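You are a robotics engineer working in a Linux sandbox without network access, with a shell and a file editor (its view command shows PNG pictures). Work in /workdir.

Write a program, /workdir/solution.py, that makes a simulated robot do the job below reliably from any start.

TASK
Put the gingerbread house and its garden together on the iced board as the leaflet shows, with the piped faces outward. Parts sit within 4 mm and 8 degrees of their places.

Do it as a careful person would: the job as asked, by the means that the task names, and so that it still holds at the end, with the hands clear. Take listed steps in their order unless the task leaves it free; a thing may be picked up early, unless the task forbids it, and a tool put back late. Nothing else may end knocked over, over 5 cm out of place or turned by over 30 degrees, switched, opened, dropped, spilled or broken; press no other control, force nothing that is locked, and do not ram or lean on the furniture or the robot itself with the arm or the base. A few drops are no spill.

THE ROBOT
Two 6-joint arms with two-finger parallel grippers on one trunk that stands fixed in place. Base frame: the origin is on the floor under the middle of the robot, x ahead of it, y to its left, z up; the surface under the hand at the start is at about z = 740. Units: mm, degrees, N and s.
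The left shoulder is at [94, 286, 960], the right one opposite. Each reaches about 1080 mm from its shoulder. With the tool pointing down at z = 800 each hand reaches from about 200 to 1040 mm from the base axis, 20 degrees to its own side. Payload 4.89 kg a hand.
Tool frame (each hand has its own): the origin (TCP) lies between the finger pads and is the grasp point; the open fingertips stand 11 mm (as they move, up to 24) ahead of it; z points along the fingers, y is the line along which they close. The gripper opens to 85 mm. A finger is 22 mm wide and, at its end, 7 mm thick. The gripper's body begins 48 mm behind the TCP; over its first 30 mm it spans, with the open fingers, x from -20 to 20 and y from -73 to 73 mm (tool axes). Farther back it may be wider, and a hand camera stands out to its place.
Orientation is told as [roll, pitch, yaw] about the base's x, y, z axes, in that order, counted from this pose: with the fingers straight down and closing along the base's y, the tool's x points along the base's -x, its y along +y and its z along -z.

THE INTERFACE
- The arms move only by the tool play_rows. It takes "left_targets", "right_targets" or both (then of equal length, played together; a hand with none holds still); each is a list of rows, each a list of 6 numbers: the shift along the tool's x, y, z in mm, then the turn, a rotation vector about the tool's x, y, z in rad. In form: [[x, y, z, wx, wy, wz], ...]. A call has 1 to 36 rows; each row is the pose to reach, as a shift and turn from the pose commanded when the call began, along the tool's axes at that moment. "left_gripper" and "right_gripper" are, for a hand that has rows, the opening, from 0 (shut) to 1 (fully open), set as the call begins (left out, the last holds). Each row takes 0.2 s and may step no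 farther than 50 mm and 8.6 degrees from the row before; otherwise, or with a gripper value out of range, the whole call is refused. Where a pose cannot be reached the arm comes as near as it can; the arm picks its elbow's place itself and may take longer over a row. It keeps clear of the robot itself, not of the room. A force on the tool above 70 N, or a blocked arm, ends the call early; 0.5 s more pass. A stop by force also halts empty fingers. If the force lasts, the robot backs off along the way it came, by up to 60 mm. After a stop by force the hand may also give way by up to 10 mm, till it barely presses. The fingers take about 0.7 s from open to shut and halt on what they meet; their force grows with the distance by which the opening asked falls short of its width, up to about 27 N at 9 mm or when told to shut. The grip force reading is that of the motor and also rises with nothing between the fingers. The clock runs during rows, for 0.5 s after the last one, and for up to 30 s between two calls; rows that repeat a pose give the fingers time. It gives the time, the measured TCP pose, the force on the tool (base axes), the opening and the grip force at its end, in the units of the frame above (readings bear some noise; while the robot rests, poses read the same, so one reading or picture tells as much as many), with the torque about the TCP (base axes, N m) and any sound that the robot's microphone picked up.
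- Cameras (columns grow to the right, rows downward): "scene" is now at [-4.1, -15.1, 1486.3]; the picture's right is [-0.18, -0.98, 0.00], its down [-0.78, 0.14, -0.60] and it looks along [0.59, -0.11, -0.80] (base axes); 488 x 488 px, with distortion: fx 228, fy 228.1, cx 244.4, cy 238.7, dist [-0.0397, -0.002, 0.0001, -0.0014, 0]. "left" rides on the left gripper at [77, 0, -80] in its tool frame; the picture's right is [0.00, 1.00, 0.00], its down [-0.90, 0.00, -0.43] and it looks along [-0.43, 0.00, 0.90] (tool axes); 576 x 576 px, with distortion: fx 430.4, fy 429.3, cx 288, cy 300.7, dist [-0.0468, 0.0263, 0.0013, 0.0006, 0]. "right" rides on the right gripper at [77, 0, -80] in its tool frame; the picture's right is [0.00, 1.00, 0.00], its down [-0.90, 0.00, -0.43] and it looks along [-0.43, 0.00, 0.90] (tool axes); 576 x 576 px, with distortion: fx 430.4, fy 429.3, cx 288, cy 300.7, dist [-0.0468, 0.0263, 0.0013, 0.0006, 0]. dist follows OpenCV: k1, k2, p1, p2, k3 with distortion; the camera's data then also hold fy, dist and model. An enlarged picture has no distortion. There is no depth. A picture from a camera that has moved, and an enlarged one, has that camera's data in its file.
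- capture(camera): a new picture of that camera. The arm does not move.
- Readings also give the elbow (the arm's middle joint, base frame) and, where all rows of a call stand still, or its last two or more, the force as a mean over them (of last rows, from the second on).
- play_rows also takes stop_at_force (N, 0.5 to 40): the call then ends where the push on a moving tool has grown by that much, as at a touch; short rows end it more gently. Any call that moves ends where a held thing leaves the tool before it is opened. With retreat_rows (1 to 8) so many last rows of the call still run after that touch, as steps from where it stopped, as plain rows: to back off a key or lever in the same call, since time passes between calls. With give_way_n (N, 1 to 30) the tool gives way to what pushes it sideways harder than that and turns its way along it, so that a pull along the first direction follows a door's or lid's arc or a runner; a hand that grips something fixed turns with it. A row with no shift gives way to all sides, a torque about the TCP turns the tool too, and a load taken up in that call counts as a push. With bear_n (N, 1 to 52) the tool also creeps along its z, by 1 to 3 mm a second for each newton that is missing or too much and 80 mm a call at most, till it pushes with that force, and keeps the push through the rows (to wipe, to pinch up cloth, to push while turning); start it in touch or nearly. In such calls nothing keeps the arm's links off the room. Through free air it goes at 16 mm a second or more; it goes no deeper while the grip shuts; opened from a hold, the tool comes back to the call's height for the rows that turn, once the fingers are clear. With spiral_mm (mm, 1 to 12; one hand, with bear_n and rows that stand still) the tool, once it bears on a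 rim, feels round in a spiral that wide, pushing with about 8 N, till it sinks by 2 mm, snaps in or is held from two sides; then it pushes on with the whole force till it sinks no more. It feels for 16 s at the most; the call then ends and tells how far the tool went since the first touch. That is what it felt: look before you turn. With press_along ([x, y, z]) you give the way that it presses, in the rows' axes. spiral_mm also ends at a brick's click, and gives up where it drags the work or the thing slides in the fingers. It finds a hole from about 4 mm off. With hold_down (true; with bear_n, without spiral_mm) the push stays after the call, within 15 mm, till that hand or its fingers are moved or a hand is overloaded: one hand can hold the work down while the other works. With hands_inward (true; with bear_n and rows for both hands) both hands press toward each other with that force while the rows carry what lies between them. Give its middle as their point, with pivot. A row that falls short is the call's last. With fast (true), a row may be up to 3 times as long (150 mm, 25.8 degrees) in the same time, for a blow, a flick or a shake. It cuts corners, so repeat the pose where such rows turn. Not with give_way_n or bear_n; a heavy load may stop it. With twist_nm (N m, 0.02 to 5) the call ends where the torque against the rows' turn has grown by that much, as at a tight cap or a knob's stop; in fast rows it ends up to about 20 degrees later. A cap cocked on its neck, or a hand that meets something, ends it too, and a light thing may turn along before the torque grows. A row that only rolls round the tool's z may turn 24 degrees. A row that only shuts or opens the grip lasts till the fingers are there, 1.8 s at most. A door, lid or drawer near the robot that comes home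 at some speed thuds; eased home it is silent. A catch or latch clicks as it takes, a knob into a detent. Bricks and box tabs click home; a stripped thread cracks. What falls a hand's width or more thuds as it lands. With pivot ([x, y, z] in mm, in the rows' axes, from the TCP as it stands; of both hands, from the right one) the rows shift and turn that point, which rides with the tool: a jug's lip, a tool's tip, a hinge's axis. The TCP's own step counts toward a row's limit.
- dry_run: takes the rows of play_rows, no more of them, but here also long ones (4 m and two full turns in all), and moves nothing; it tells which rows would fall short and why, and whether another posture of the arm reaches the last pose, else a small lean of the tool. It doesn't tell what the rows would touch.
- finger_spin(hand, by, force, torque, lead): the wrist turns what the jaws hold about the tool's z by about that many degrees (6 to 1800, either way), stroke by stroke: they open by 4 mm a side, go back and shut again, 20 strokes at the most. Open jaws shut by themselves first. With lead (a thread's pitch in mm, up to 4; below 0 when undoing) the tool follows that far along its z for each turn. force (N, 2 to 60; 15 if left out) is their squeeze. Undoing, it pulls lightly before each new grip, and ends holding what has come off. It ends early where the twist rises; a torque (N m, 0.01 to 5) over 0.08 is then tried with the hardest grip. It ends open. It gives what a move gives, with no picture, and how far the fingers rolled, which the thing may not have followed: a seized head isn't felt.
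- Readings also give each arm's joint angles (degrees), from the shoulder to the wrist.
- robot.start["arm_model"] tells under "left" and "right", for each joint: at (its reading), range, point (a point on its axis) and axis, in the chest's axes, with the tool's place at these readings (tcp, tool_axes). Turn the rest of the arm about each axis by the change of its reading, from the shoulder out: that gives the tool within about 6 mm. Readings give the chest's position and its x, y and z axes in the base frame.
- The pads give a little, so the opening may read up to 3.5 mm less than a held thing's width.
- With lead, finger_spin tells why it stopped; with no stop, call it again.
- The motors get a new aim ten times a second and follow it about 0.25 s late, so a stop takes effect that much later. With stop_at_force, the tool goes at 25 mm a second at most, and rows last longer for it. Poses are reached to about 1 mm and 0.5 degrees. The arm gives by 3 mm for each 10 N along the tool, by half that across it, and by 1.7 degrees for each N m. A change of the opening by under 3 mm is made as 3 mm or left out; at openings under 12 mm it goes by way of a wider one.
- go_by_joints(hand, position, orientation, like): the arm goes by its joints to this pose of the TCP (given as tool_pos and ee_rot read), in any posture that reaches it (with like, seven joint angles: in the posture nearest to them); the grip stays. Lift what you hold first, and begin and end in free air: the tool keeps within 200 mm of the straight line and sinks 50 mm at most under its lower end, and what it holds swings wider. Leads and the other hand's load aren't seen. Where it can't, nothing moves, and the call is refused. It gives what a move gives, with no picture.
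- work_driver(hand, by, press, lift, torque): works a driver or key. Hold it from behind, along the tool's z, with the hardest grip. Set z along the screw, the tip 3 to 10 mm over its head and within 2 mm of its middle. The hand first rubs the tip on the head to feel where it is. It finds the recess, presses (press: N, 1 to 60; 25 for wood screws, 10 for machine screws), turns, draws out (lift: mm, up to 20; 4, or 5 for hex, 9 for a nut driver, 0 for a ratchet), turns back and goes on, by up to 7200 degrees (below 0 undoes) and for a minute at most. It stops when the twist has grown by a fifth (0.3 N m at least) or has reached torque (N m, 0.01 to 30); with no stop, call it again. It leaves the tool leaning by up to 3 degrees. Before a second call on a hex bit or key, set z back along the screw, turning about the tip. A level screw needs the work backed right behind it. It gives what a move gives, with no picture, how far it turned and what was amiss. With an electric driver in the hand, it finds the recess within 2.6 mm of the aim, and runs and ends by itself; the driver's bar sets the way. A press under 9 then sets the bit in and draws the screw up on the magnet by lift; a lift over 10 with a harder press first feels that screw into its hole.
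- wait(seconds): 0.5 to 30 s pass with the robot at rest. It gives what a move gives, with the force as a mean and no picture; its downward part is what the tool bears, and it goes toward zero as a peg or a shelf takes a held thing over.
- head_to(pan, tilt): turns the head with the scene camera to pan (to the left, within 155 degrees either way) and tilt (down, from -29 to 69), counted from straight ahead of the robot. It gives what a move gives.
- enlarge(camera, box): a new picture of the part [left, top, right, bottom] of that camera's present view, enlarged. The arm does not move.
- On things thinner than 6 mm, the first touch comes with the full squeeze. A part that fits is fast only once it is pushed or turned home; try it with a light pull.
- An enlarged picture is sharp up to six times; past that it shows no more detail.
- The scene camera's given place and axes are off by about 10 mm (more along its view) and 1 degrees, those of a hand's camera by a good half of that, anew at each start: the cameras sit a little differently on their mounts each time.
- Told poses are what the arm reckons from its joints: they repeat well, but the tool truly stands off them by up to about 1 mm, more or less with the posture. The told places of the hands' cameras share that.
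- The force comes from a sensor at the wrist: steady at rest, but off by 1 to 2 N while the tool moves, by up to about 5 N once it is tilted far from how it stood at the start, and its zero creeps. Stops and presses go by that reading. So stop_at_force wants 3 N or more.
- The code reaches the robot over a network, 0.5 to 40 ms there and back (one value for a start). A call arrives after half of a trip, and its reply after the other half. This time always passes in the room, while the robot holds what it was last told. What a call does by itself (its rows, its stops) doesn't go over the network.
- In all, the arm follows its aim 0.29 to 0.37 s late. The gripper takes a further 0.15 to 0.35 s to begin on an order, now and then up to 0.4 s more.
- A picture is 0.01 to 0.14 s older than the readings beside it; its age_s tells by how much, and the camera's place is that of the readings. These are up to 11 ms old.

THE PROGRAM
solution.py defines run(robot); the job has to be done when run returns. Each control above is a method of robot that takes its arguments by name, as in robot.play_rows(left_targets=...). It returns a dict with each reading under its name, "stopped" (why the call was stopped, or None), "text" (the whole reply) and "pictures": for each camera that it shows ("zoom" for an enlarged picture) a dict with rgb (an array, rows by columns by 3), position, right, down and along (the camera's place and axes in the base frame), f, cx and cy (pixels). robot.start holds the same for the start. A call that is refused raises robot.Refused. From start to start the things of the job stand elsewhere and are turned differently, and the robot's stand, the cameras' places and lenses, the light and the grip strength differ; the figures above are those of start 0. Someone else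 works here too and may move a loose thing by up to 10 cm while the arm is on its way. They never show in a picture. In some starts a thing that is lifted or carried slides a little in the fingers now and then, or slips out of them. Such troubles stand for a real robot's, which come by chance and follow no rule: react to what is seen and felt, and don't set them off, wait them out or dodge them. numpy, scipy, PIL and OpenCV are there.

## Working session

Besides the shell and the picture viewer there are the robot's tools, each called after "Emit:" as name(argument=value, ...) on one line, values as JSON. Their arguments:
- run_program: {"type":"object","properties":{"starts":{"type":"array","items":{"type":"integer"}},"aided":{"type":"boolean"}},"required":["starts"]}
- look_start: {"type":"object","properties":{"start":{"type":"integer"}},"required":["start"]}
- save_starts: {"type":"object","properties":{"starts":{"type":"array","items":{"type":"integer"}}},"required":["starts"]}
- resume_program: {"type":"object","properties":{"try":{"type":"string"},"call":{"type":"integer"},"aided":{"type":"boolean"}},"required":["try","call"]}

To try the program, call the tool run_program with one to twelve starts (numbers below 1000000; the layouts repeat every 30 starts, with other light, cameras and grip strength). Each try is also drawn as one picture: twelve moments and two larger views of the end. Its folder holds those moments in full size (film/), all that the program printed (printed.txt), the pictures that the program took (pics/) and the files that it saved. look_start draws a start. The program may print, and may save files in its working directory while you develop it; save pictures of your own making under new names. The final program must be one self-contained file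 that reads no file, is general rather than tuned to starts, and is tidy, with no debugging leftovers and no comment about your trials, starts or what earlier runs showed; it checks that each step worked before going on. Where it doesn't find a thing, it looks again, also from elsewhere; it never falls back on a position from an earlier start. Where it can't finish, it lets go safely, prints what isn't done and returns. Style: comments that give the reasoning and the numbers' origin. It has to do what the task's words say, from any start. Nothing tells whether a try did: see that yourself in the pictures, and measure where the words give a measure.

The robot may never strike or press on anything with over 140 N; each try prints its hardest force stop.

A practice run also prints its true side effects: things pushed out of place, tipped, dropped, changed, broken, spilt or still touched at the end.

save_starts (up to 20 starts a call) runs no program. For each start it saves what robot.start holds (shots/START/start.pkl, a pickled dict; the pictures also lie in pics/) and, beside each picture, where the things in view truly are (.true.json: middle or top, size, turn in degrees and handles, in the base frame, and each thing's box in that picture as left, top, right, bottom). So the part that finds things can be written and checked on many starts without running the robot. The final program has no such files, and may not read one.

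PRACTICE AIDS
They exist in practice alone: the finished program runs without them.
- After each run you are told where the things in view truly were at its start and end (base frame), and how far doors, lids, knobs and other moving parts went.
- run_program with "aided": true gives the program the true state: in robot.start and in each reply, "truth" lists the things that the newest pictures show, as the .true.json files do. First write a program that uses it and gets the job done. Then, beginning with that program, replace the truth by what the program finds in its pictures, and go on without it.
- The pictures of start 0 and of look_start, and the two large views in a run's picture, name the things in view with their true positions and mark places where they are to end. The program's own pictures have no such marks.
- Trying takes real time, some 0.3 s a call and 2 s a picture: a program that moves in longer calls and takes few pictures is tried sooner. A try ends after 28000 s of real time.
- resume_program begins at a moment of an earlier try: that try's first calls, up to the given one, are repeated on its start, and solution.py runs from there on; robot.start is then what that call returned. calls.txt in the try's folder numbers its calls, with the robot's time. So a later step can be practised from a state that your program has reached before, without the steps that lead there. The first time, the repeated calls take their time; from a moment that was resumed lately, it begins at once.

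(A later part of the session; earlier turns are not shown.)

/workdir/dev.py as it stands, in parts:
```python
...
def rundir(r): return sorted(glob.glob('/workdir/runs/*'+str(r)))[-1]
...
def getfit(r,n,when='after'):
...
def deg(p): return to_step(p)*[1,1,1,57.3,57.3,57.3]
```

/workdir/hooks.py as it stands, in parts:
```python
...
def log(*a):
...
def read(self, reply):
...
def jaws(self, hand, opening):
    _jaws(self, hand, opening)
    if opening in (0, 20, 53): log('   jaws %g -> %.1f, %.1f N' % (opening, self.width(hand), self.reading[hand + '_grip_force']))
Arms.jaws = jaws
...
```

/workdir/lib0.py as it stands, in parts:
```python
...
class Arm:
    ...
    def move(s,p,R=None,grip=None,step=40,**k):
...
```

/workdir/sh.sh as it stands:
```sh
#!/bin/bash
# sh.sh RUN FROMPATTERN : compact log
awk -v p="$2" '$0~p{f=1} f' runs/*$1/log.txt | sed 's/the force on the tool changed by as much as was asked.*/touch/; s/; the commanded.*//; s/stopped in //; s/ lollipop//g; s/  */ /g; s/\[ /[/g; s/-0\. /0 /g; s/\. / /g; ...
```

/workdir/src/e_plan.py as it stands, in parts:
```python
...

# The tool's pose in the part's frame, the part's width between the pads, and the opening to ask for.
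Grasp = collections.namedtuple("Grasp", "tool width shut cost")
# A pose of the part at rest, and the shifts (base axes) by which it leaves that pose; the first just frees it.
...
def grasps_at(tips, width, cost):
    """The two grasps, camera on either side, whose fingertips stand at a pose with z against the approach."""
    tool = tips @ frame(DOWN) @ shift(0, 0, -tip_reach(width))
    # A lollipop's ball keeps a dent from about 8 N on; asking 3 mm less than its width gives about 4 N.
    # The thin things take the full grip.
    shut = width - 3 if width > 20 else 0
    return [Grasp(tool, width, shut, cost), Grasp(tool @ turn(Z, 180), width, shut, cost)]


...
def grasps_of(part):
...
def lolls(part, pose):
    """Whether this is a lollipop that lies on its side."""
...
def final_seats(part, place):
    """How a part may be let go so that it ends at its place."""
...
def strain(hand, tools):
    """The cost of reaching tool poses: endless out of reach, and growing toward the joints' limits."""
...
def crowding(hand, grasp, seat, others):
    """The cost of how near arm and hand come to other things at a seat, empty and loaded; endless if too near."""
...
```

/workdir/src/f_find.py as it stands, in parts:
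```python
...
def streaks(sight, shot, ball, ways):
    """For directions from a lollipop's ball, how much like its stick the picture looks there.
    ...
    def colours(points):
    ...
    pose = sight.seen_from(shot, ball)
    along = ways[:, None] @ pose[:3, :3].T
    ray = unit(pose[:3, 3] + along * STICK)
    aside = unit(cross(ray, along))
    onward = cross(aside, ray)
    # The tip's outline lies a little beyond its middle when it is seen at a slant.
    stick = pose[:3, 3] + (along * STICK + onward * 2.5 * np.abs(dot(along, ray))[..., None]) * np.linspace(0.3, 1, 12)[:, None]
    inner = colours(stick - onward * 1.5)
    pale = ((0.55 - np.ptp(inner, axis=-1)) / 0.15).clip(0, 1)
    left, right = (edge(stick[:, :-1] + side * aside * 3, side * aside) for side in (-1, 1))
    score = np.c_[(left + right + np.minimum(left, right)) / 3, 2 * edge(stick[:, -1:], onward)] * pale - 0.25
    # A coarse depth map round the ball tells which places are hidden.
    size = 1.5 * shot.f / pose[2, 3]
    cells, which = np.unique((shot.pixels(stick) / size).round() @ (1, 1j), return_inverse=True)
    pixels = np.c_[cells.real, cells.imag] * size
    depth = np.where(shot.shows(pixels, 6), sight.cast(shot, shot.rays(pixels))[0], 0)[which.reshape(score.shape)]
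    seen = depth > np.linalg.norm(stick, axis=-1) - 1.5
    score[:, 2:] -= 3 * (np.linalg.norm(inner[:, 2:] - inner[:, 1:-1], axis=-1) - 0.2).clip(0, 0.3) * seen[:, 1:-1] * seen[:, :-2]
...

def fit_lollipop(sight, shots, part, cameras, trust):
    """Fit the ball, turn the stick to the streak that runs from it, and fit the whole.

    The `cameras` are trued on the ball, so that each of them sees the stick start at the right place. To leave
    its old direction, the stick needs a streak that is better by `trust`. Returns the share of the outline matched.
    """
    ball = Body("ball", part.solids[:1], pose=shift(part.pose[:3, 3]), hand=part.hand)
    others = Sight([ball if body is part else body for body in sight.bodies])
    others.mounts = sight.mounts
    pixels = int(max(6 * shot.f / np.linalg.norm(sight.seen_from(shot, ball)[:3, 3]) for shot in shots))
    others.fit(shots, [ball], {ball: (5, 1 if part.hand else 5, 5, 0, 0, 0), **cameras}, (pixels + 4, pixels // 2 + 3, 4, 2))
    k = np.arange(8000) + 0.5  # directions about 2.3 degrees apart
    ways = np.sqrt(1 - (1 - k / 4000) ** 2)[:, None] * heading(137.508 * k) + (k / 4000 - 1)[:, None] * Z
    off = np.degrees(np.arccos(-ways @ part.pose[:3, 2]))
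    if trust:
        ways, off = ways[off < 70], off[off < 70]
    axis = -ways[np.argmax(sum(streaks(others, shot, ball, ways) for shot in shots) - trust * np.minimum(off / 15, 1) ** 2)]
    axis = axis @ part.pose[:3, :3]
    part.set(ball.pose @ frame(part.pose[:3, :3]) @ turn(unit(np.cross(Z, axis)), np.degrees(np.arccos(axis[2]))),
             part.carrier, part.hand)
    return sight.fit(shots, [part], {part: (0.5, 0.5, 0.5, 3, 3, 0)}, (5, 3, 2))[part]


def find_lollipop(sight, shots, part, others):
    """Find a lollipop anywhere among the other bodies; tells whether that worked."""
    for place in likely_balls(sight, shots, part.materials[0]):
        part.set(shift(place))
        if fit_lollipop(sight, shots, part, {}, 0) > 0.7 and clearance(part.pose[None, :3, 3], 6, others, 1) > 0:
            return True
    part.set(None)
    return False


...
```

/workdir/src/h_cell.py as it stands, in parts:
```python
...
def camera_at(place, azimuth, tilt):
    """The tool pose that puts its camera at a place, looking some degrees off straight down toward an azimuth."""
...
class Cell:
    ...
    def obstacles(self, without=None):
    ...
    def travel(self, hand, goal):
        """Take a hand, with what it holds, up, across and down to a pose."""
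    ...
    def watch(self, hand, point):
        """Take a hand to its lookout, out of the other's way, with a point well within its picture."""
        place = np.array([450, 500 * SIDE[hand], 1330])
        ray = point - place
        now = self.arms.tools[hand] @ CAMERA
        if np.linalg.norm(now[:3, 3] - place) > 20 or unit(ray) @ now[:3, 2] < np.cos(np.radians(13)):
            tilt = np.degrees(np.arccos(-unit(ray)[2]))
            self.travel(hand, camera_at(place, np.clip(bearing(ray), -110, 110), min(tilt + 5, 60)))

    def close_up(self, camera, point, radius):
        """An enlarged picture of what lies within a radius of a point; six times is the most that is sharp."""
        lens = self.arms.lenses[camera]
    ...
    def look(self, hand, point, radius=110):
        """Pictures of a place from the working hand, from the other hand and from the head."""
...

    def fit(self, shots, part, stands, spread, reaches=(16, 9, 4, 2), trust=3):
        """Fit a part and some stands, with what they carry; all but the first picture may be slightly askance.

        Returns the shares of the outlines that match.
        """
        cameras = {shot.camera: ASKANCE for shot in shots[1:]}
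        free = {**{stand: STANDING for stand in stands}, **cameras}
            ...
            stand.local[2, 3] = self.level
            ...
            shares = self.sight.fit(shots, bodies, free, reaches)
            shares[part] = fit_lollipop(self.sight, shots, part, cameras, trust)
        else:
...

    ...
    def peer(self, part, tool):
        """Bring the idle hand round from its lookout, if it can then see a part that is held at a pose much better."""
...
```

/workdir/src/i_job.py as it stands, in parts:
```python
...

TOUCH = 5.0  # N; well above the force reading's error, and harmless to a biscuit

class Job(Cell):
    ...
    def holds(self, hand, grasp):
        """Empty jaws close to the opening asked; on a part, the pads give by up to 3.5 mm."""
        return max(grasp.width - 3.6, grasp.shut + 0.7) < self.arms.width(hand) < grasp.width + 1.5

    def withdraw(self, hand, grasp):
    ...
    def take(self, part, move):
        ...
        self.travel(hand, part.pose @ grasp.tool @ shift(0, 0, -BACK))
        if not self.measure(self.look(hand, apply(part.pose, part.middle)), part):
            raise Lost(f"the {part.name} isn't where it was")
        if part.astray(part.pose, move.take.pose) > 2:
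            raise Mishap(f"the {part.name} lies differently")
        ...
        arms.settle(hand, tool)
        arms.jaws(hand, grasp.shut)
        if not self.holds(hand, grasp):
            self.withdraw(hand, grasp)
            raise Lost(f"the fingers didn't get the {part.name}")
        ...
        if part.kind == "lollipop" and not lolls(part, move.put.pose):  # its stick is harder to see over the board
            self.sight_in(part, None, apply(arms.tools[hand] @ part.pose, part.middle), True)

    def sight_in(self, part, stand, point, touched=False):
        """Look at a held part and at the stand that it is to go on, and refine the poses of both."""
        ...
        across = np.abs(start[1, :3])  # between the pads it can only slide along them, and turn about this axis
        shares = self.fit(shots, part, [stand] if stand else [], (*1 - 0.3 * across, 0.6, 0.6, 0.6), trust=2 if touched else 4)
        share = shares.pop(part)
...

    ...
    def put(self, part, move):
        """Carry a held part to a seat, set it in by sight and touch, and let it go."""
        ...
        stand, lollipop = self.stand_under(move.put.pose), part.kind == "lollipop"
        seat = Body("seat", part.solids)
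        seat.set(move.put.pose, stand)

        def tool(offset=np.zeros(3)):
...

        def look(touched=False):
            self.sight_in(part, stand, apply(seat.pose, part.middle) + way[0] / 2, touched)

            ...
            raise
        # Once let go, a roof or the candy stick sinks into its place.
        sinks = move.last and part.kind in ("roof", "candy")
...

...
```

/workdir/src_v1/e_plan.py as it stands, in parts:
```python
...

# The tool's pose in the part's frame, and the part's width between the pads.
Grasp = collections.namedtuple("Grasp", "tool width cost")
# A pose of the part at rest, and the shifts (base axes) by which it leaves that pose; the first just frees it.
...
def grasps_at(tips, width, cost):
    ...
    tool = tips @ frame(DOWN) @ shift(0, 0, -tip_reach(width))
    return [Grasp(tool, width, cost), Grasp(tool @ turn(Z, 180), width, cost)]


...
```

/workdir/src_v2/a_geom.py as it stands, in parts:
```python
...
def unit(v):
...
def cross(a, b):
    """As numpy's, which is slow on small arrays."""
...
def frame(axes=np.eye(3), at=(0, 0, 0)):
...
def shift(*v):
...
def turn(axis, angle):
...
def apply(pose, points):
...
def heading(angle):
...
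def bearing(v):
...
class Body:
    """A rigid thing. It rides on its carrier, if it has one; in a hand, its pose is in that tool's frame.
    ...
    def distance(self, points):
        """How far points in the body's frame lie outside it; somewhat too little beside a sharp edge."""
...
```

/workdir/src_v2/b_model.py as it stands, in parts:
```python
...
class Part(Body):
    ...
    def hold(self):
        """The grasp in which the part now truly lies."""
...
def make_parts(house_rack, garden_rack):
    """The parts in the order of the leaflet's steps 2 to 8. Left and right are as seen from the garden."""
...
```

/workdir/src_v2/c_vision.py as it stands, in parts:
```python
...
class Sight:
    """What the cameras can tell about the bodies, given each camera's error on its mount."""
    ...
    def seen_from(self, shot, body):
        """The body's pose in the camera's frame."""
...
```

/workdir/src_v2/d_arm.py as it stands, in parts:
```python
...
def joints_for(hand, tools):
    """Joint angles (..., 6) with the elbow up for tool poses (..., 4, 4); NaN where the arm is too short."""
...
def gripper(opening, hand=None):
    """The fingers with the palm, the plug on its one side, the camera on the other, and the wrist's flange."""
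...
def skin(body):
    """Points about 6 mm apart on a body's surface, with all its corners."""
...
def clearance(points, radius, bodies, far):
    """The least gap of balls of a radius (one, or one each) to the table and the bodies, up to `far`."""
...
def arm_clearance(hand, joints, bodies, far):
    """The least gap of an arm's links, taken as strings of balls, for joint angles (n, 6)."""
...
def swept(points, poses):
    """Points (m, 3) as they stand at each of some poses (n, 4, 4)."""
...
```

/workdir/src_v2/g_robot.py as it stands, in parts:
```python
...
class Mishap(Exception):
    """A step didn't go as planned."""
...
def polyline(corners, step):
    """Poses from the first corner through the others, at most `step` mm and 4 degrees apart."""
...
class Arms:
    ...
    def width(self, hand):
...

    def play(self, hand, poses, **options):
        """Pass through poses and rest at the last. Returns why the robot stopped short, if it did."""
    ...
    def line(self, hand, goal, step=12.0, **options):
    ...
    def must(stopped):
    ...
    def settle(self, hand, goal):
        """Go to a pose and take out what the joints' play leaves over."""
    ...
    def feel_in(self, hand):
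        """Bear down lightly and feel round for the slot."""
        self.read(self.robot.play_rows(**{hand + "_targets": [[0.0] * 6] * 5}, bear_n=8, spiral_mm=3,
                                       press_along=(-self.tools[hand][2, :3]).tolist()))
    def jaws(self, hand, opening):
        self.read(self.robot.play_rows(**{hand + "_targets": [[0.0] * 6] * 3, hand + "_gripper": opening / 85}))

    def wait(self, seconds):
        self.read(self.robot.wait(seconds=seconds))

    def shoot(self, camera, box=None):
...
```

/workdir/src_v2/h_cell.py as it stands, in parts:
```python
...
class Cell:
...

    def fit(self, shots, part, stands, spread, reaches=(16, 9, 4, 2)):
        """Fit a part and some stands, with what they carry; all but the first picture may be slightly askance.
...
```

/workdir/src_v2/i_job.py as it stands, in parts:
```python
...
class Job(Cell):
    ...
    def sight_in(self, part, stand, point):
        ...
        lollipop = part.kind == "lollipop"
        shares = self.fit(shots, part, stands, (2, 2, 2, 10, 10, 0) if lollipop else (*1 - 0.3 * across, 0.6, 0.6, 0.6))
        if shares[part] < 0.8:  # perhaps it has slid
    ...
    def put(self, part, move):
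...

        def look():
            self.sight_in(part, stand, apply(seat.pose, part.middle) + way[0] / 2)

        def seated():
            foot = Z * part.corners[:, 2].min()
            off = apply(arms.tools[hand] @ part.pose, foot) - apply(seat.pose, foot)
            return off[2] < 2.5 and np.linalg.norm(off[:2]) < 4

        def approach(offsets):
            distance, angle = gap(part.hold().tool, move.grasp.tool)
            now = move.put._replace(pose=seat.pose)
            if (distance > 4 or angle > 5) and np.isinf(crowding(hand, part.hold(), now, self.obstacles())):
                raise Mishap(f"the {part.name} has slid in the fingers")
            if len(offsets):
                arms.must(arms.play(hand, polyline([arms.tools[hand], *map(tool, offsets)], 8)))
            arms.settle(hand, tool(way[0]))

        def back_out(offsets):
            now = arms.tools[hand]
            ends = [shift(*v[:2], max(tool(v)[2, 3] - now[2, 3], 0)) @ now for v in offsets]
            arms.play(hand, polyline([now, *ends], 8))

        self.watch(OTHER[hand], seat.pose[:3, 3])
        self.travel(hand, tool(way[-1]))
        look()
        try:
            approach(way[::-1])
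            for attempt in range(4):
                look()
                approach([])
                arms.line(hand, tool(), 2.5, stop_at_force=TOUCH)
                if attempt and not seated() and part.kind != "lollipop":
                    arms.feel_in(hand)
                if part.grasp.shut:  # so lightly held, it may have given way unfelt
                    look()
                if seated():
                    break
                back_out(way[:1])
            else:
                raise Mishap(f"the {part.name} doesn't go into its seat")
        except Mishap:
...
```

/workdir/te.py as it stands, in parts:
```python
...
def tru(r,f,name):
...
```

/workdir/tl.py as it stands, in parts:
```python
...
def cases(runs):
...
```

View /workdir/pics/a.png

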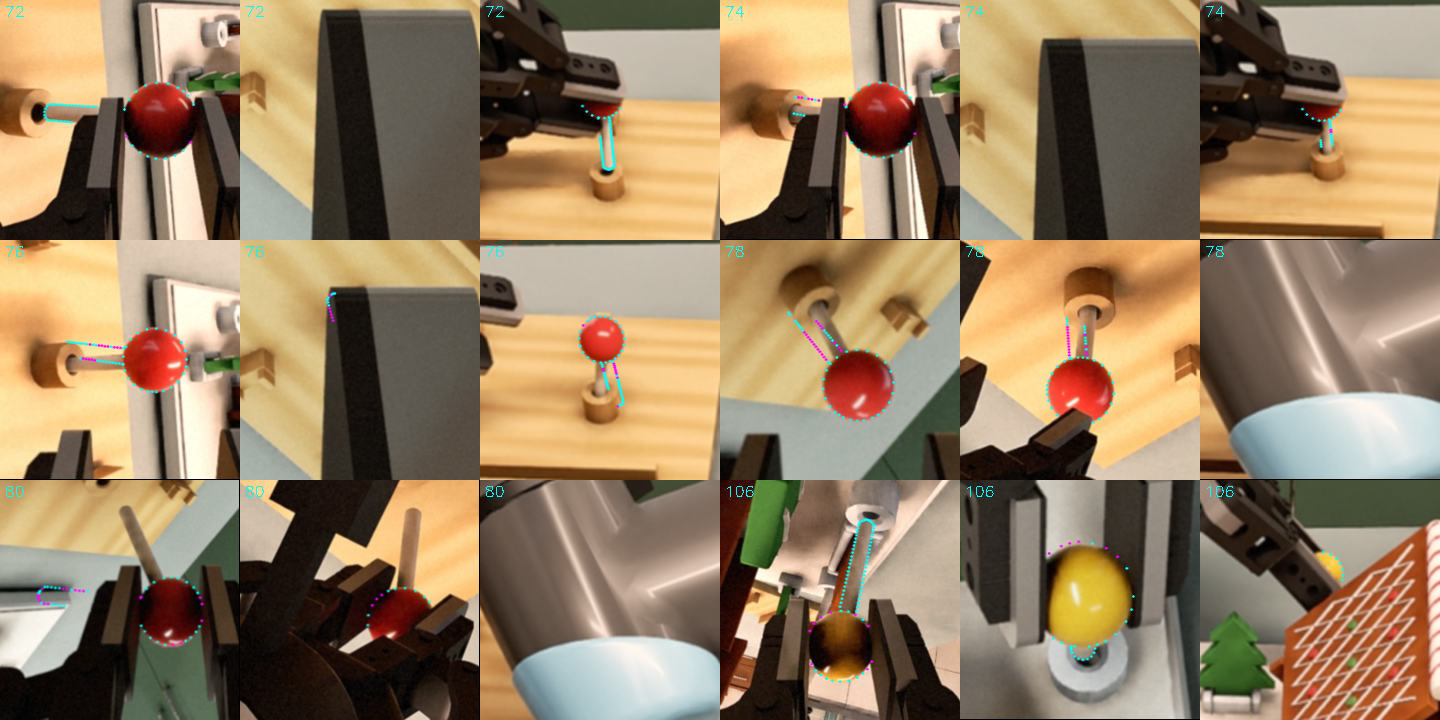

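```bash
cd /workdir; cp -r src src_v3; python3 - <<'EOF'
import re
p='src/f_find.py';s=open(p).read()
s=s.replace('''    pale = ((0.55 - np.ptp(inner, axis=-1)) / 0.15).clip(0, 1)
''','''    # Warm light tints the stick, but then wood, whose rails are as wide as it is, shows still stronger colour.
    behind = np.minimum(*(np.ptp(colours(stick + side * aside * 5), axis=-1) for side in (-1, 1)))
    pale = ((np.maximum(behind, 0.75) - np.ptp(inner, axis=-1)) / 0.15).clip(0, 1)
''')
a=s.index('def fit_lollipop');b=s.index('def find_lollipop')
s=s[:a]+'''def fit_lollipop(sight, shots, part, cameras, trust):
    """Fit the ball, turn the stick to the streak that runs from it, and fit the whole.

    The `cameras` are trued on the ball, so that each of them sees the stick start at the right place. To leave
    the old place of its tip, the stick needs a streak that is better by `trust`. Returns the share of the outline
    that matches.
    """
    ball = Body("ball", part.solids[:1], pose=shift(part.pose[:3, 3]), hand=part.hand)
    others = Sight([ball if body is part else body for body in sight.bodies])
    others.mounts = sight.mounts
    pixels = int(max(6 * shot.f / np.linalg.norm(sight.seen_from(shot, ball)[:3, 3]) for shot in shots))
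    others.fit(shots, [ball], {ball: (5, 1 if part.hand else 5, 5, 0, 0, 0), **cameras}, (pixels + 4, pixels // 2 + 3, 4, 2))
    old = unit(apply(part.pose, -Z * STICK) - ball.pose[:3, 3])
    k = np.arange(8000) + 0.5  # directions about 2.3 degrees apart
    ways = np.sqrt(1 - (1 - k / 4000) ** 2)[:, None] * heading(137.508 * k) + (k / 4000 - 1)[:, None] * Z
    ways = ways[ways @ old > (0.3 if trust else -1)]
    # The stick can't run into anything, but for a hole that it is in already.
    ends = apply(shots[0].tools[part.hand] @ ball.pose if part.hand else ball.pose, ways * (STICK - 4))
    room = [body.distance(apply(inv(body.pose), ends)) for body in sight.bodies
            if body.pose is not None and not body.hand and body is not part]
    ways = np.r_[[old], ways[np.min([ends[:, 2] - TABLE, *room], 0) > -1]]
    off = np.degrees(np.arccos((ways @ old).clip(-1, 1)))
    scores = sum(streaks(others, shot, ball, ways) for shot in shots)
    DEBUG[:] = ways, off, scores
    axis = -ways[np.argmax(scores - trust * np.minimum(off / 15, 1) ** 2)] @ part.pose[:3, :3]
    part.set(ball.pose @ frame(part.pose[:3, :3]) @ turn(unit(np.cross(Z, axis)), np.degrees(np.arccos(min(axis[2], 1)))),
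             part.carrier, part.hand)
    return sight.fit(shots, [part], {part: (0.5, 0.5, 0.5, 3, 3, 0)}, (5, 3, 2))[part]


DEBUG = []
'''+s[b:]
open(p,'w').write(s)
EOF
cat > tn.py <<'EOF'
# tn.py runs: refit logged lollipop fits from a prior whose direction is repaired when it was grossly wrong
from te import *
def load(r,n,name):
    S,B,sh,f=getfit(r,n-1,'after');p=B[name];t=tru(r,f,name)
    return S,B,sh,p,t
def errs(p,k,t):
    pose=k.tools[p.hand]@p.pose if p.hand else p.pose
    return np.linalg.norm(apply(pose,(0,0,-18.5))-t['centre']),np.degrees(np.arccos(pose[2,2]))-t['tilt']
if __name__=='__main__':
  for r in sys.argv[1:]:
    out=[]
    for _,n,name in cases([r]):
        S,B,sh,p,t=load(r,n,name)
        if t is None: continue
        e0,a0=errs(p,sh[0],t)
        if e0>40: continue
        q=fit_lollipop(S,sh,p,{k.camera:ASKANCE for k in sh[1:]},3);e,a=errs(p,sh[0],t);w,off,sc=DEBUG
        bad=e>3.4 or abs(a)>5
        out.append('%s%d%s:%.0f|%.0f'%(name[0],n,'H' if p.hand else '',sc[off<5].max(),sc[off>15].max())+('(prior %.0f/%+.0f)'%(e0,a0) if e0>4.5 else '')+('!%.0f/%+.0f'%(e,a) if bad else ''))
    print(r[9:],*out,flush=True)
EOF
export OMP_NUM_THREADS=1 OPENBLAS_NUM_THREADS=1; (time python3 tn.py 023_start{6,10,11,12,13} > o1.txt) 2>&1 | grep real & python3 tn.py 023_start{14,15,16,17,20} > o2.txt; wait; cat o1.txt o2.txt
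```

```text
real	0m54.250s
6 r72:7|6 r74H:2|2!4/-0 r76H:5|2 r78H:4|1 r80H:1|1 r82:-0|-1 r84:-3|3!22/+67 r86H:3|2!5/+0 r88H:11|6(prior 6/-3) r90H:11|6 r92H:4|3 r94:3|3 y96:17|6 y98H:18|4 y100H:14|5 y102H:10|5 y104H:1|2 y106:3|3
10 r58:17|7 r60H:23|10 r62H:9|8 r64H:9|8 r66H:5|6 r68H:10|8(prior 5/+10)!4/+9 r70H:6|9(prior 6/-12)!4/+1 r72H:11|7 r74H:4|4 r76:3|3(prior 5/-4)!4/+1 y80:23|7 y82H:15|6 y84H:9|8 y86H:9|9 y88H:4|7 y90:3|4(prior 5/-6)
11 r66:12|3 r68H:8|6 r70H:6|2 r72H:7|3 r74H:1|1 r76:-2|-0!4/+3 r78:-3|1!5/-1 r80H:-1|3(prior 6/+0)!6/+0 r82:14|4 r84:14|5 r86H:17|5 r88H:8|4 r90H:6|4 r92H:2|3 r94:1|1(prior 5/+1) y96:25|7 y98:23|9 y100:20|9 y102H:17|8 y104H:9|4 y106H:7|6
12 r62:23|3 r64H:21|5 r66H:14|8 r68H:10|10 r70H:5|3 r72:5|4 y74:25|7 y76H:22|10 y78H:16|4 y80H:18|5 y82H:17|4 y84H:16|3 y86H:14|3 y88H:14|4 y90H:13|2 y92H:14|4 y94H:12|4 y96H:10|8 y98H:10|9!4/+1 y100H:-4|20(prior 21/-44) y102H:21|5 y104H:-1|2!6/+3 y106H:0|3(prior 15/+52)!14/+53
13 r7:7|5 r9:12|5(prior 9/+0) r80:14|4 r82H:17|5 r84H:13|9 r86H:17|10 r88H:3|4 r90:3|3 y92:8|3 y94H:1|4 y96H:6|5 y98H:8|3 y100H:2|4 y102:2|6!8/+28
14 r59:19|4 r61:23|5 r63:21|6 r65H:21|7 r67H:10|5 r69H:7|9 r71H:7|6 r73H:7|8 r75H:0|4!4/+11 r77:3|3 y79:7|6 y81H:8|6 y83H:11|5 y85H:9|4 y87H:2|2 y89:3|3
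15 r58:20|5 r60H:15|4 r62H:4|3 r64H:7|2 r66H:2|1 r68:2|0 r70:-4|0!5/+3 r72H:9|2 r74H:-1|7(prior 14/-38) r76H:7|4 r78H:2|3 r80:3|4 y82:25|7 y84H:23|9 y86H:15|7 y88H:9|6 y90H:9|5 y92H:1|2 y94H:0|2(prior 18/+56)!17/+52 y100:3|5 y102:20|4 y104H:20|6 y106H:14|7 y108H:11|7 y110H:3|5 y112:2|3
16 r61:23|7 r63H:24|14 r65H:17|4 r67H:16|4 r69H:7|0 r71:6|0 r73:3|-0!4/+2 r75H:6|1!3/+0 r77H:-1|6(prior 21/-63)!2/+6 r79H:6|3 r81H:1|3 r83:0|2 y85:19|7 y87:14|3 y89:12|4 y91H:11|5 y93H:13|4 y95H:8|4 y97H:1|5!4/+13 y99H:3|5 y101H:2|4 y103H:0|5 y105H:2|3 y107H:2|5 y109H:2|4!3/+11 y111H:1|6 y113H:7|4 y115H:1|4!3/+9 y117H:1|3 y119H:1|2 y121H:-0|5 y123H:1|3 y125H:1|4 y127H:1|2 y129H:-0|4(prior 5/-9) y131H:10|5 y133H:1|3 y135:1|2
17 r65:20|5 r67:20|5 r69:19|6 r71H:19|9 r73H:10|4 r75H:10|4 r77H:3|4 r79:4|3 y81:22|4 y88:25|15 y90:16|6 y92:16|4 y99:15|6 y106:16|6 y113:18|3 y120:10|5 y127:17|8
20 r61:13|5 r63:16|4 r65:8|2 r67H:9|2 r69H:10|4 r71H:10|3 r73H:3|3 r75:3|2 y77:13|3 y79H:11|4 y81H:10|5 y83H:7|4 y85H:7|5 y87H:6|6 y89H:3|3 y91H:6|4 y93H:6|5 y95H:7|6 y97H:3|3 y99:2|1
```

```bash
cd /workdir; python3 - <<'EOF'
def sub(p,a,b,n=1):
    s=open(p).read(); assert s.count(a)>=1,(p,a); assert n==0 or s.count(a)==n,(p,a,s.count(a)); open(p,'w').write(s.replace(a,b))
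sub('src/e_plan.py','''    # A lollipop's ball keeps a dent from about 8 N on; asking 3 mm less than its width gives about 4 N.
    # The thin things take the full grip.
    shut = width - 3 if width > 20 else 0
    return [Grasp(tool, width, shut, cost), Grasp(tool @ turn(Z, 180), width, shut, cost)]''','''    return [Grasp(tool, width, cost), Grasp(tool @ turn(Z, 180), width, cost)]''')
sub('src/e_plan.py','''# The tool's pose in the part's frame, the part's width between the pads, and the opening to ask for.
Grasp = collections.namedtuple("Grasp", "tool width shut cost")''','''# The tool's pose in the part's frame, and the part's width between the pads.
Grasp = collections.namedtuple("Grasp", "tool width cost")''')
sub('src/g_robot.py','''    def play(self''','''    def squeeze(self, hand):
        return self.reading[hand + "_grip_force"]

    def play(self''')
sub('src/g_robot.py','''        self.read(self.robot.play_rows(**{hand + "_targets": [[0.0] * 6] * 3, hand + "_gripper": opening / 85}))

    def wait(self, seconds):
        self.read(self.robot.wait(seconds=seconds))
''','''        """Move the jaws. They may start late, so wait until they are there or stand still."""
        self.read(self.robot.play_rows(**{hand + "_targets": [[0.0] * 6] * 3, hand + "_gripper": opening / 85}))
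        before = np.inf
        while abs(self.width(hand) - opening) > 1.2 and abs(self.width(hand) - before) > 0.5:
            before = self.width(hand)
            self.wait(0.5)

    def wait(self, seconds):
        self.read(self.robot.wait(seconds=seconds))
''')
sub('src/g_robot.py','bear_n=8, spiral_mm=3','bear_n=5, spiral_mm=3')
sub('src/h_cell.py','''            self.travel(hand, camera_at(place, np.clip(bearing(ray), -110, 110), min(tilt + 5, 60)))
''','''            self.travel(hand, camera_at(place, np.clip(bearing(ray), -110, 110), min(tilt + 5, 60)))
        if self.arms.width(hand) < 80 and not self.load(hand):  # shut fingers would stand in the picture's middle
            self.arms.jaws(hand, 85)
''')
sub('src/h_cell.py','reaches=(16, 9, 4, 2), trust=3):','reaches=(16, 9, 4, 2)):')
sub('src/h_cell.py','''            shares[part] = fit_lollipop(self.sight, shots, part, cameras, trust)''','''            # A ball that stands free can only have its stick in the hole beneath it.
            shares[part] = fit_lollipop(self.sight, shots, part, cameras, 5 if part.hand or lolls(part, part.pose) else 30)''')
sub('src/i_job.py','''TOUCH = 5.0  # N; well above the force reading's error, and harmless to a biscuit''','''TOUCH = 4.5  # N; above the force reading's error, and below what makes a biscuit slide in a light grip''')
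sub('src/i_job.py','''        """Empty jaws close to the opening asked; on a part, the pads give by up to 3.5 mm."""
        return max(grasp.width - 3.6, grasp.shut + 0.7) < self.arms.width(hand) < grasp.width + 1.5
''','''        """Empty jaws rest without force at the opening asked; on a part, the pads give by up to 3.5 mm."""
        return self.arms.squeeze(hand) > 0.6 and grasp.width - 3.6 < self.arms.width(hand) < grasp.width + 1.5

    def grip(self, part, hand, grasp):
        """Grip no harder than is needed: biscuits and lollipops keep a dent from about 7 N on."""
        for less in (2.6, 3.6, 4.6):  # each mm less than the part's width gives 1 to 3 N
            self.arms.jaws(hand, grasp.width - less)
            if self.arms.squeeze(hand) > (2.4 if part.kind == "lollipop" else 5.5) or less > 4:
                return self.holds(hand, grasp)
            self.arms.jaws(hand, grasp.width + 3)
''')
sub('src/i_job.py','''        arms.jaws(hand, grasp.shut)
        if not self.holds(hand, grasp):
''','''        if not self.grip(part, hand, grasp):
''')
sub('src/i_job.py','part.middle), True)\n\n    def sight_in(self, part, stand, point, touched=False):','part.middle))\n\n    def sight_in(self, part, stand, point):')
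sub('src/i_job.py',', 0.6, 0.6, 0.6), trust=2 if touched else 4)',', 0.6, 0.6, 0.6))')
s=open('src/i_job.py').read()
a=s.index('        def look(touched=False):');b=s.index('        # Once let go, a roof')
s=s[:a]+'''        def look():
            self.sight_in(part, stand, apply(seat.pose, part.middle) + way[0] / 2)

        def seated():
            foot = Z * part.corners[:, 2].min()
            off = apply(arms.tools[hand] @ part.pose, foot) - apply(seat.pose, foot) - short
            return off[2] < 2.5 and np.linalg.norm(off[:2]) < 5

        def approach(offsets):
            distance, angle = gap(part.hold().tool, move.grasp.tool)
            now = move.put._replace(pose=seat.pose)
            if (distance > 4 or angle > 5) and np.isinf(crowding(hand, part.hold(), now, self.obstacles())):
                raise Mishap(f"the {part.name} has slid in the fingers")
            if len(offsets) > 1:
                arms.must(arms.play(hand, polyline([arms.tools[hand], *map(tool, offsets)], 8)))
            arms.settle(hand, tool(offsets[-1]))

        def back_out(offsets):
            now = arms.tools[hand]
            ends = [shift(*v[:2], max(tool(v)[2, 3] - now[2, 3], 0)) @ now for v in offsets]
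            arms.play(hand, polyline([now, *ends], 8))

        self.travel(hand, tool(way[-1]))
        self.peer(part, tool(way[0]))
        look()
        try:
            approach(way[::-1])
            for attempt in range(5):
                # Feeling round would turn a lollipop in the fingers, so it is tried a little to each side instead.
                aside = heading(90 * attempt) * (1.4 if lollipop and attempt else 0)
                look()
                approach([way[0] + aside])
                if arms.line(hand, tool(short + aside), 2.5, stop_at_force=3 if lollipop else TOUCH):
                    if attempt and not lollipop and not seated():
                        arms.feel_in(hand)
                look()  # so lightly held, it may have given way unfelt
                if seated():
                    break
                back_out(way[:1])
            else:
                raise Mishap(f"the {part.name} doesn't go into its seat")
        except Mishap:
            back_out(way)
            raise
        if lollipop:
            arms.line(hand, shift(0, 0, tool()[2, 3] - arms.tools[hand][2, 3]) @ arms.tools[hand], 2.5, stop_at_force=TOUCH)
'''+s[b:]
s=s.replace('''        seat = Body("seat", part.solids)
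''','''        short = Z * (8 if lollipop else 0)  # a stick is checked 6 mm into its hole, while most of it can be seen
        seat = Body("seat", part.solids)
''')
open('src/i_job.py','w').write(s)
sub('hooks.py',"if opening in (0, 20, 53): log(","if opening < 8 or 17 < opening < 21.5: log(")
sub('hooks.py',"'   jaws %g -> ","'   jaws %.1f -> ")
EOF
export OMP_NUM_THREADS=1; cat planf.py; ./sh.sh 023_start9 "plan call.*short" | head -20; python3 vf.py 023_start11 300 111:0\|3 114
```

```text
from dev import *
def desc(p,m):
    t=m.put.pose@m.grasp.tool;t0=m.take.pose@m.grasp.tool
    return '%s%d/%d'%(m.hand[0].upper(),np.degrees(np.arccos(-t0[2,2].clip(-1,1))),np.degrees(np.arccos(-t[2,2].clip(-1,1))))+('T' if p.kind=='lollipop' and m.put.pose[2,3]<765 else '')+('s%.1f'%m.put.cost if m.put.cost else '')
first,last=map(int,sys.argv[1:3])
for s in map(int,sys.argv[3:]):
    K,P=world(s);out=[];t0=time.time();spots=open_spots(K)
    for i,p in enumerate(P):
        if p.pose is None: out.append('-');continue
        if first<=i<=last:
            others=[b for b in K+P if b is not p and b.pose is not None];args=p,final_seats(p,K[0].pose@p.place),spare_rests(p,K[1:3],others,spots),others
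            c,mv=plan_moves(*args);out.append('+'.join(desc(p,m) for m in mv)+'(%.0f)'%c)
        p.set(K[0].pose@p.place)
    print(s,K[0].pose[:2,3].round(),round(bearing(K[0].pose[:3,0])),'  '.join(out),'%.0fs'%(time.time()-t0),flush=True)
plan call 342 short tree 
 cost 1.2 moves 1
take call 343 short tree ('left', 'last', 'tilt 15/15')
 f47 s117 short tree [0.1 -0.3 -0.2 -0.3 0.1 -0.7] 0.94; garden rack [-0.8 -0.3 -0.1 0 0 0.1] 0.92;
 jaws 0 -> 5.6, 34.1 N
put call 356 short tree ('left', 'last', 'tilt 15/15')
 f48 s120 short tree [0.3 0 0.3 0.1 0 0 ] 0.57; board [-0.6 0.8 0 0 0 -0.1] 0.85;
 f49 s120 short tree [0.3 -0.3 1.3 0 0.1 0 ] 0.57;
 f50 s123 short tree [-0.1 0.3 0.3 0.1 0.2 -0.2] 0.53; board [0.1 -0.4 0.2 0 0 0 ] 0.81;
 f51 s123 short tree [0.1 -0.8 0.3 0.3 0.3 0.1] 0.58;
check call 375 short tree ('left', 'last', 'tilt 15/15')
 f52 s126 short tree [0.3 0 -0.5 -0.1 -0.1 -1.1] 0.69; board [0.3 0.1 0 0 0 0.1] 0.83;
 => off [0.6 -0.1 -0.4 0.2 -0.3 -1.3] 0.17
plan call 379 fence 
 cost inf moves 0
 plan took 26s
MISHAP call 379 the fence can't be brought to its place
real 910s
```

```bash
cd /workdir; export OMP_NUM_THREADS=1; cat > t.py <<'EOF'
from dev import *
S,B,sh,f=getfit('023_start9',52);p=B['fence'];others=[b for b in S.bodies if b is not p and b.pose is not None]
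board=B['board'];print(board.pose[:3,3],bearing(board.pose[:3,0]))
for n in('left roof','right roof','door gable','candy stick'): print(n,deg(inv(board.pose@B[n].place)@B[n].pose))
seats=final_seats(p,board.pose@p.place);G=grasps_of(p);print(len(G))
res=[]
for h in HANDS:
  for si,s in enumerate(seats):
    for g in G:
        at=s.pose@g.tool
        ends=np.array([at,at@shift(0,0,-BACK),*(shift(v)@at for v in s.way)])
        c=strain(h,ends).max()
        if at[2,2]<-.3 and np.isfinite(c):
            pts=skin(gripper(g.width+PLAY))[::2];r=clearance(swept(pts,[at]),np.where(pts[:,2]>16,0,1.),others,8)
            if r>-3: res.append((r,h,si,g,at))
res.sort(key=lambda e:-e[0]);print(len(res))
for r,h,si,g,at in res[:14]:
    s=seats[si];j=joints_for(h,np.array([at,at@shift(0,0,-BACK),shift(s.way[-1])@at]))
    pts=skin(gripper(g.width+PLAY))
    print('%.1f'%r,h,si,'tilt %.0f'%np.degrees(np.arccos(-at[2,2])),'arm %.0f'%arm_clearance(h,j,others,35),crowding(h,g,s,others),min(others,key=lambda b:clearance(apply(at,pts),0,[b],20)).name)
EOF
time python3 t.py
```

```text
[ 833.8  -166.13  739.43] -161.88602300662103
left roof [ 1.45  1.08  0.32  0.16 -0.17  0.3 ]
right roof [-3.38  0.65  0.47 -0.01 -0.21  0.22]
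door gable [-0.16 -0.59 -0.22  0.33 -0.    0.19]
candy stick [-0.12 -0.25  1.22 -0.    0.17  0.41]
516
384
1.8 left 6 tilt 60 arm -42 inf right roof
1.8 left 7 tilt 60 arm -42 inf right roof
1.1 left 6 tilt 30 arm 23 inf right roof
1.1 left 7 tilt 30 arm 23 inf right roof
1.1 right 6 tilt 30 arm 24 inf right roof
1.1 right 7 tilt 30 arm 24 inf right roof
1.0 left 6 tilt 60 arm -42 inf right roof
1.0 left 7 tilt 60 arm -42 inf right roof
1.0 left 6 tilt 38 arm -9 inf right roof
1.0 left 7 tilt 38 arm -9 inf right roof
1.0 right 6 tilt 38 arm -9 inf right roof
1.0 right 7 tilt 38 arm -9 inf right roof
0.9 left 6 tilt 53 arm -42 inf right roof
0.9 left 7 tilt 53 arm -42 inf right roof
real	0m2.829s
user	0m2.765s
sys	0m0.037s
```

View /workdir/pics/a.png

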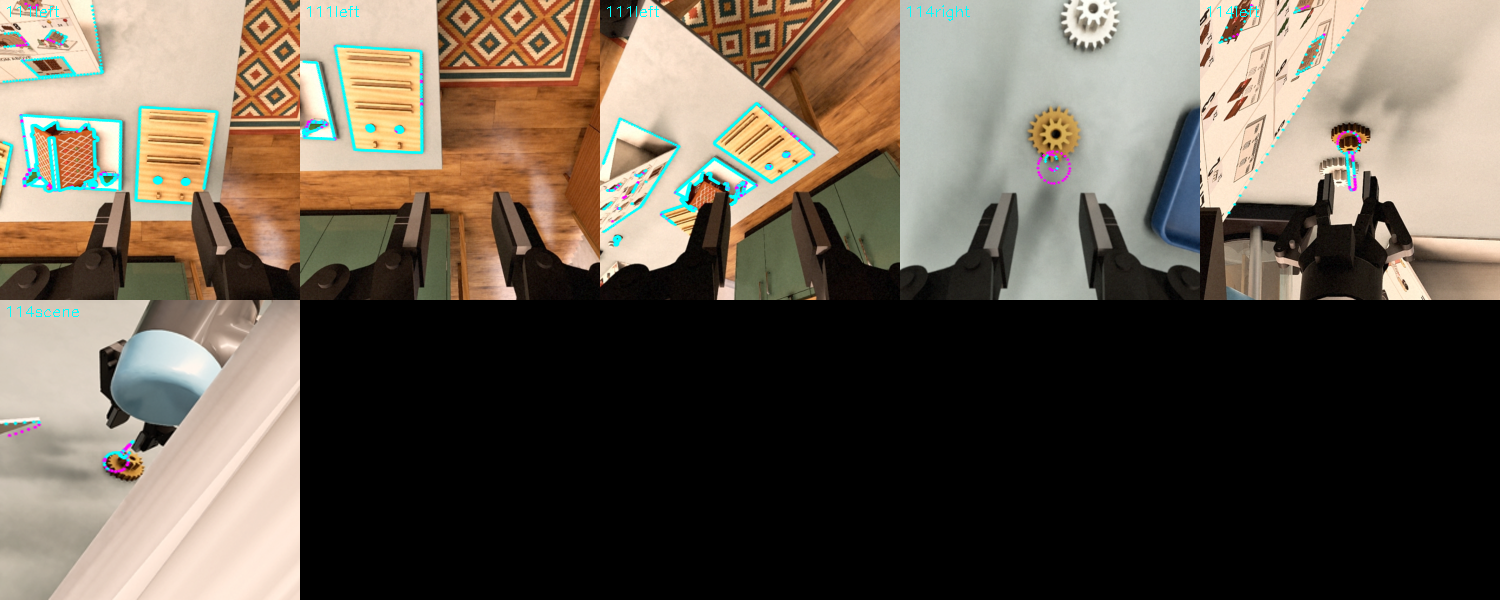

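```bash
cd /workdir; export OMP_NUM_THREADS=1; cat > tt.py <<'EOF'
# tt.py runs: true final offsets (board frame) from the last truths logged in an aided run
from dev import *
NAME={'right wall':'gingerbread wall','left wall':'gingerbread wall','right roof':'gingerbread roof','left roof':'gingerbread roof','tall tree':'tall tree biscuit','short tree':'short tree biscuit','fence':'gingerbread fence'}
P=make_parts(None,None)
for r in sys.argv[1:]:
    fs=sorted(glob.glob(rundir(r)+'/s[0-9]*.pkl'))[-24:];T=[]
    for f in fs: T=(pickle.load(open(f,'rb'))['truth'] or [])+T
    b=[t for t in T if t['name'][:4]=='iced'][0]
    S,B,_,_=getfit(r,len(glob.glob(rundir(r)+'/f[0-9]*.pkl')));yaw=bearing(B['board'].pose[:3,0])
    bp=shift(*b['centre'][:2],740)@turn(Z,yaw);out=[]
    for p in P:
        mid=apply(p.place,p.middle);c=[apply(inv(bp),t['centre'])-mid for t in T if t['name']==NAME.get(p.name,p.name)]
        c=[v for v in c if np.linalg.norm(v)<25]
        out.append('%3.0f%3.0f%3.0f'%tuple(c[0]) if c else '    -    ')
    print('%4s'%r.split('start')[1],*out,sep='|')
EOF
echo "    | rwall   | lwall   | door    | window  | rroof   | lroof   | candy   | tall    | short   | fence   | red     | yellow"; python3 tt.py 023_start{6,9,10,11,12,13,14,15,16,17,20}
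```

```text
    | rwall   | lwall   | door    | window  | rroof   | lroof   | candy   | tall    | short   | fence   | red     | yellow
   6| -0 -1  0| -0 -0  0| -1 -0 -0| -1  1  1| -1 -0 -0|  0 -2 -0| -0 -1  1| -0  1  0| -1  1  0|  1 -1  0|  2  1 -0|  2 -2 -0
   9| -0 -1  0| -0 -1  0|  0 -2 -0|  0 -2 -0| -1 -4 -0|  0 -2 -0|  0 -1  1| -0 -2  0|  0 -0  0|    -    |    -    |    -    
  10|  0  0  0| -0 -1  0|  1 -1 -0|  0 -0 -0| -0 -0 -0|  1  0 -0|  0 -0  1| -0 -0  0|  0  1  0|  1  0  0|  3 -2 -0|  0  3 -0
  11| -1 -0  0| -0  0  0| -1 -0 -0| -1  1 -0| -2 -1  1| -2  0 -0| -1 -0  1|  0  1  0| -1 -1  0| -1 -0  0| -3  2 -0|    -    
  12| -1 -1  0| -1 -1  0| -1 -1 -0| -1  0 -0| -2 -1 -0| -1 -1 -0| -1  0  1| -0 -0  0| -1  0  0| -0 -0  0| -1 -2 -0|    -    
  13| -1  1  0| -1  1  0| -1  1 -0| -2  1 -0| -2 -0 -0| -1 -0 -0| -2  2  1| -1  0  0| -0  0  0| -0  1  0|  0 -2 -0|  1  1 -0
  14|  0  2  0|  0  0  0| -1  1 -0| -1  2 -0| -1  1 -0| -0 -1 -0| -1  1  1|  0 -1  0|  0  1  0|  0 -1  0|  0 -0 -0|  0 -1 -0
  15| -1  1  0| -1  0  0| -1  1 -0| -2  2  1| -3  0 -0| -1 -2 -0| -2 -0  1| -1  0  0| -1  0  0| -1  1  0| -1  0 -0| -2  0 -0
  16| -1 -0  0| -0  2  0| -1  2  1| -0  1  1| -3  5 -0|  0  5 -0| -1  5  1| -1  0  0| -2 -2  0| -1 -1  0| -2 -1 -0| -1 -1 -0
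  17|  1 -0  0|  1  0  0|  0  1 -0| -1 -1 -0| -1  1 -0|  0 -2 -0| -0  0  1|  1 -0  0|  0  1  0|  1 -1  0|  0 -2 -0|    -    
  20| -0 -1  0| -0 -0  0| -1 -0  1| -0 -0 -0| -2 -1 -0| -0 -0 -0| -1 -2  1|  0 -1  0|  0 -1  0|  0  0  0|  1 -1 -0|  3  2 -0
```

```bash
cd /workdir; export OMP_NUM_THREADS=1; ./sh.sh 023_start16 "plan call.*candy" | head -12; python3 - <<'EOF'
from dev import *
r='023_start16'
for n in (75,87,93,96,99,102,108,114,150,200,230):
    T=pickle.load(open(rundir(r)+'/s%03d.pkl'%n,'rb'))['truth'] or []
    print(n,[(t['name'][-5:],t['centre'],t['yaw']) for t in T if t['name'][-4:] in('roof','tick','oard')])
S,B,_,_=getfit(r,41)
for n in('board','right roof','left roof','candy stick'): print(n,apply(B[n].pose,B[n].middle),bearing(B[n].pose[:3,0]))
EOF
```

```text
plan call 241 candy stick 
 cost 0.9 moves 1
take call 242 candy stick ('left', 'last', 'tilt 14/14')
 f38 s90 candy stick [0.1 0.2 0.3 0 -0.2 -0.1] 0.84; garden rack [-0.2 0.4 -0.4 0 0 0.1] 0.95;
 jaws 0 -> 9.6, 39.2 N
put call 254 candy stick ('left', 'last', 'tilt 14/14')
 f39 s93 candy stick [0.2 0 -0.1 0 0.2 0.1] 0.81; board [-0.4 -0.4 -0.7 0 0 0.2] 0.77;
 f40 s96 candy stick [-0.1 0 0 0 0 0 ] 0.81; board [-0.1 0.2 -0.5 0 0 -0.1] 0.74;
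check call 272 candy stick ('left', 'last', 'tilt 14/14')
 f41 s99 candy stick [0.9 0.7 1 0 0 -1.2] 0.95;
 => off [0.9 0.7 1 0 0 -1.2] 0.38
plan call 276 tall tree 
75 [('board', [764.0, -181.0, 755.0], 92.0), (' roof', [733.0, -146.0, 849.0], -177.0), (' roof', [665.0, 72.0, 797.0], 98.0), ('stick', [898.0, 106.0, 765.0], 98.0)]
87 [('board', [764.0, -181.0, 755.0], 92.0), (' roof', [733.0, -148.0, 849.0], -179.0), (' roof', [735.0, -219.0, 849.0], 1.0), ('stick', [898.0, 106.0, 765.0], 98.0)]
93 [('board', [764.0, -181.0, 755.0], 92.0), (' roof', [733.0, -148.0, 849.0], -179.0), (' roof', [735.0, -219.0, 849.0], 1.0), ('stick', [735.0, -183.0, 926.0], -178.0)]
96 [('board', [764.0, -181.0, 755.0], 92.0), (' roof', [733.0, -148.0, 849.0], -179.0), (' roof', [735.0, -219.0, 849.0], 1.0), ('stick', [734.0, -183.0, 907.0], -178.0)]
99 [('board', [764.0, -181.0, 755.0], 92.0), (' roof', [733.0, -148.0, 849.0], -179.0), (' roof', [735.0, -219.0, 849.0], 1.0), ('stick', [734.0, -183.0, 887.0], -179.0)]
102 [('board', [764.0, -181.0, 755.0], 92.0), (' roof', [733.0, -148.0, 849.0], -179.0), (' roof', [735.0, -219.0, 849.0], 1.0), ('stick', [734.0, -183.0, 887.0], -179.0)]
108 [('board', [764.0, -181.0, 755.0], 92.0), (' roof', [733.0, -148.0, 849.0], -179.0), (' roof', [735.0, -219.0, 849.0], 1.0), ('stick', [734.0, -183.0, 887.0], -179.0)]
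114 [('board', [764.0, -181.0, 755.0], 92.0), (' roof', [733.0, -148.0, 849.0], -179.0), (' roof', [735.0, -219.0, 849.0], 1.0), ('stick', [734.0, -183.0, 887.0], -179.0)]
150 [('board', [764.0, -181.0, 755.0], 92.0), (' roof', [733.0, -148.0, 849.0], -179.0), (' roof', [735.0, -219.0, 849.0], 1.0), ('stick', [734.0, -183.0, 887.0], -179.0)]
200 [('board', [764.0, -181.0, 755.0], 92.0), (' roof', [727.0, -149.0, 849.0], -178.0), (' roof', [731.0, -219.0, 849.0], 2.0), ('stick', [728.0, -184.0, 887.0], -178.0)]
230 [('board', [764.0, -181.0, 755.0], 92.0), (' roof', [727.0, -149.0, 849.0], -178.0), (' roof', [731.0, -219.0, 849.0], 2.0), ('stick', [728.0, -184.0, 887.0], -178.0)]
board [ 764.4  -181.45  752.97] 92.39742764458788
right roof [ 732.61 -147.58  847.1 ] -177.255093225341
left roof [ 735.47 -217.73  846.83] 1.301924585036894
candy stick [ 733.54 -183.4   885.94] -178.8206670977796
```

```bash
cd /workdir; export OMP_NUM_THREADS=1; python3 - <<'EOF'
from dev import *
r='023_start16';last=None
for n in range(150,201):
    T=pickle.load(open(rundir(r)+'/s%03d.pkl'%n,'rb'))['truth'] or []
    c=[t['centre'] for t in T if t['name'][-4:] in('roof',)]
    if c!=last and c: print(n,c)
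    last=c or last
EOF
./sh.sh 023_start16 "put call.*fence" | head -40
```

```text
150 [[733.0, -148.0, 849.0], [735.0, -219.0, 849.0]]
165 [[727.0, -148.0, 847.0], [732.0, -221.0, 846.0]]
168 [[726.0, -149.0, 849.0], [731.0, -219.0, 849.0]]
174 [[727.0, -149.0, 849.0], [731.0, -219.0, 849.0]]
put call 374 fence ('left', 'last', 'tilt 37/37')
 f55 s132 fence [1.4 1.3 -0.1 0.1 0 -0.3] 0.64; board [1.2 1.1 -0.1 0 0 0.1] 0.74;
 f56 s132 fence [0.5 -0.3 0.7 -0.2 -0.2 -0.1] 0.53;
 f57 s135 fence [0.5 0.1 0.3 0.1 0 0.1] 0.71; board [0.3 -0.1 0.1 0 0 0.1] 0.67;
 f58 s135 fence [-0.7 0 1 0.1 -0.1 0 ] 0.71;
check call 391 fence ('left', 'last', 'tilt 37/37')
 f59 s138 fence [-0.4 0.8 -0.4 -2.8 0 -0.6] 0.78; board [0.2 -0.2 0.1 0 0 0 ] 0.71;
 => off [-0.4 0.9 0.8 1.3 0 -0.8] 0.24
plan call 394 red 
 cost 12.8 moves 2
take call 394 red ('left', 'spare', 'tilt 39/42')
 f61 s141 red [0.1 -0.1 0.1 -0.1 -1.6 0 ] 0.94;
 jaws 20 -> 22.1, 4.3 N
 f63 s144 red [0 0.1 0 -0.1 -0.2 0 ] 0.86;
put call 410 red ('left', 'spare', 'tilt 39/42')
 f65 s147 red [0.1 0.1 -0.1 -0.4 0.3 0 ] 0.94;
 f67 s150 red [0 0.1 0 0.1 0.4 0 ] 0.90;
 f69 s153 red [0 0 0 1.1 -0.6 0 ] 0.93;
check call 431 red ('left', 'spare', 'tilt 39/42')
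 f71 s156 red [0 0 0 -1 -1 -0] 0.93;
plan call 434 red 
 cost 1.5 moves 1
take call 436 red ('right', 'last', 'tilt 12/12')
 f73 s159 red [0.1 0 0.1 -0.9 -5.6 0 ] 0.96;
 jaws 20 -> 21.6, 4.1 N
 f75 s162 red [0 0 0 0 -0.1 0 ] 0.67;
put call 452 red ('right', 'last', 'tilt 12/12')
 f77 s165 red [-0.1 0 -0.1 0.8 1.6 0 ] 0.70;
 f79 s168 red [0.1 0 0 0.5 0.6 0 ] 0.95;
 f81 s171 red [-0.1 0 0.1 1.9 0.9 0 ] 0.85;
check call 473 red ('right', 'last', 'tilt 12/12')
 f83 s174 red [0 0 0 -0.7 1.8 0 ] 0.94;
 => off [-1.4 -3.3 -0.4 11.2 3.2 -107.1] 0.47
plan call 476 yellow 
 cost 15.9 moves 2
take call 478 yellow ('left', 'spare', 'tilt 7/22')
 f85 s177 yellow [0 0 0 0.9 1 0 ] 0.93;
 jaws 20 -> 22.1, 3.5 N
lay call 491 yellow ('left', 'spare', 'tilt 7/22')
check call 495 yellow ('left', 'spare', 'tilt 7/22')
```

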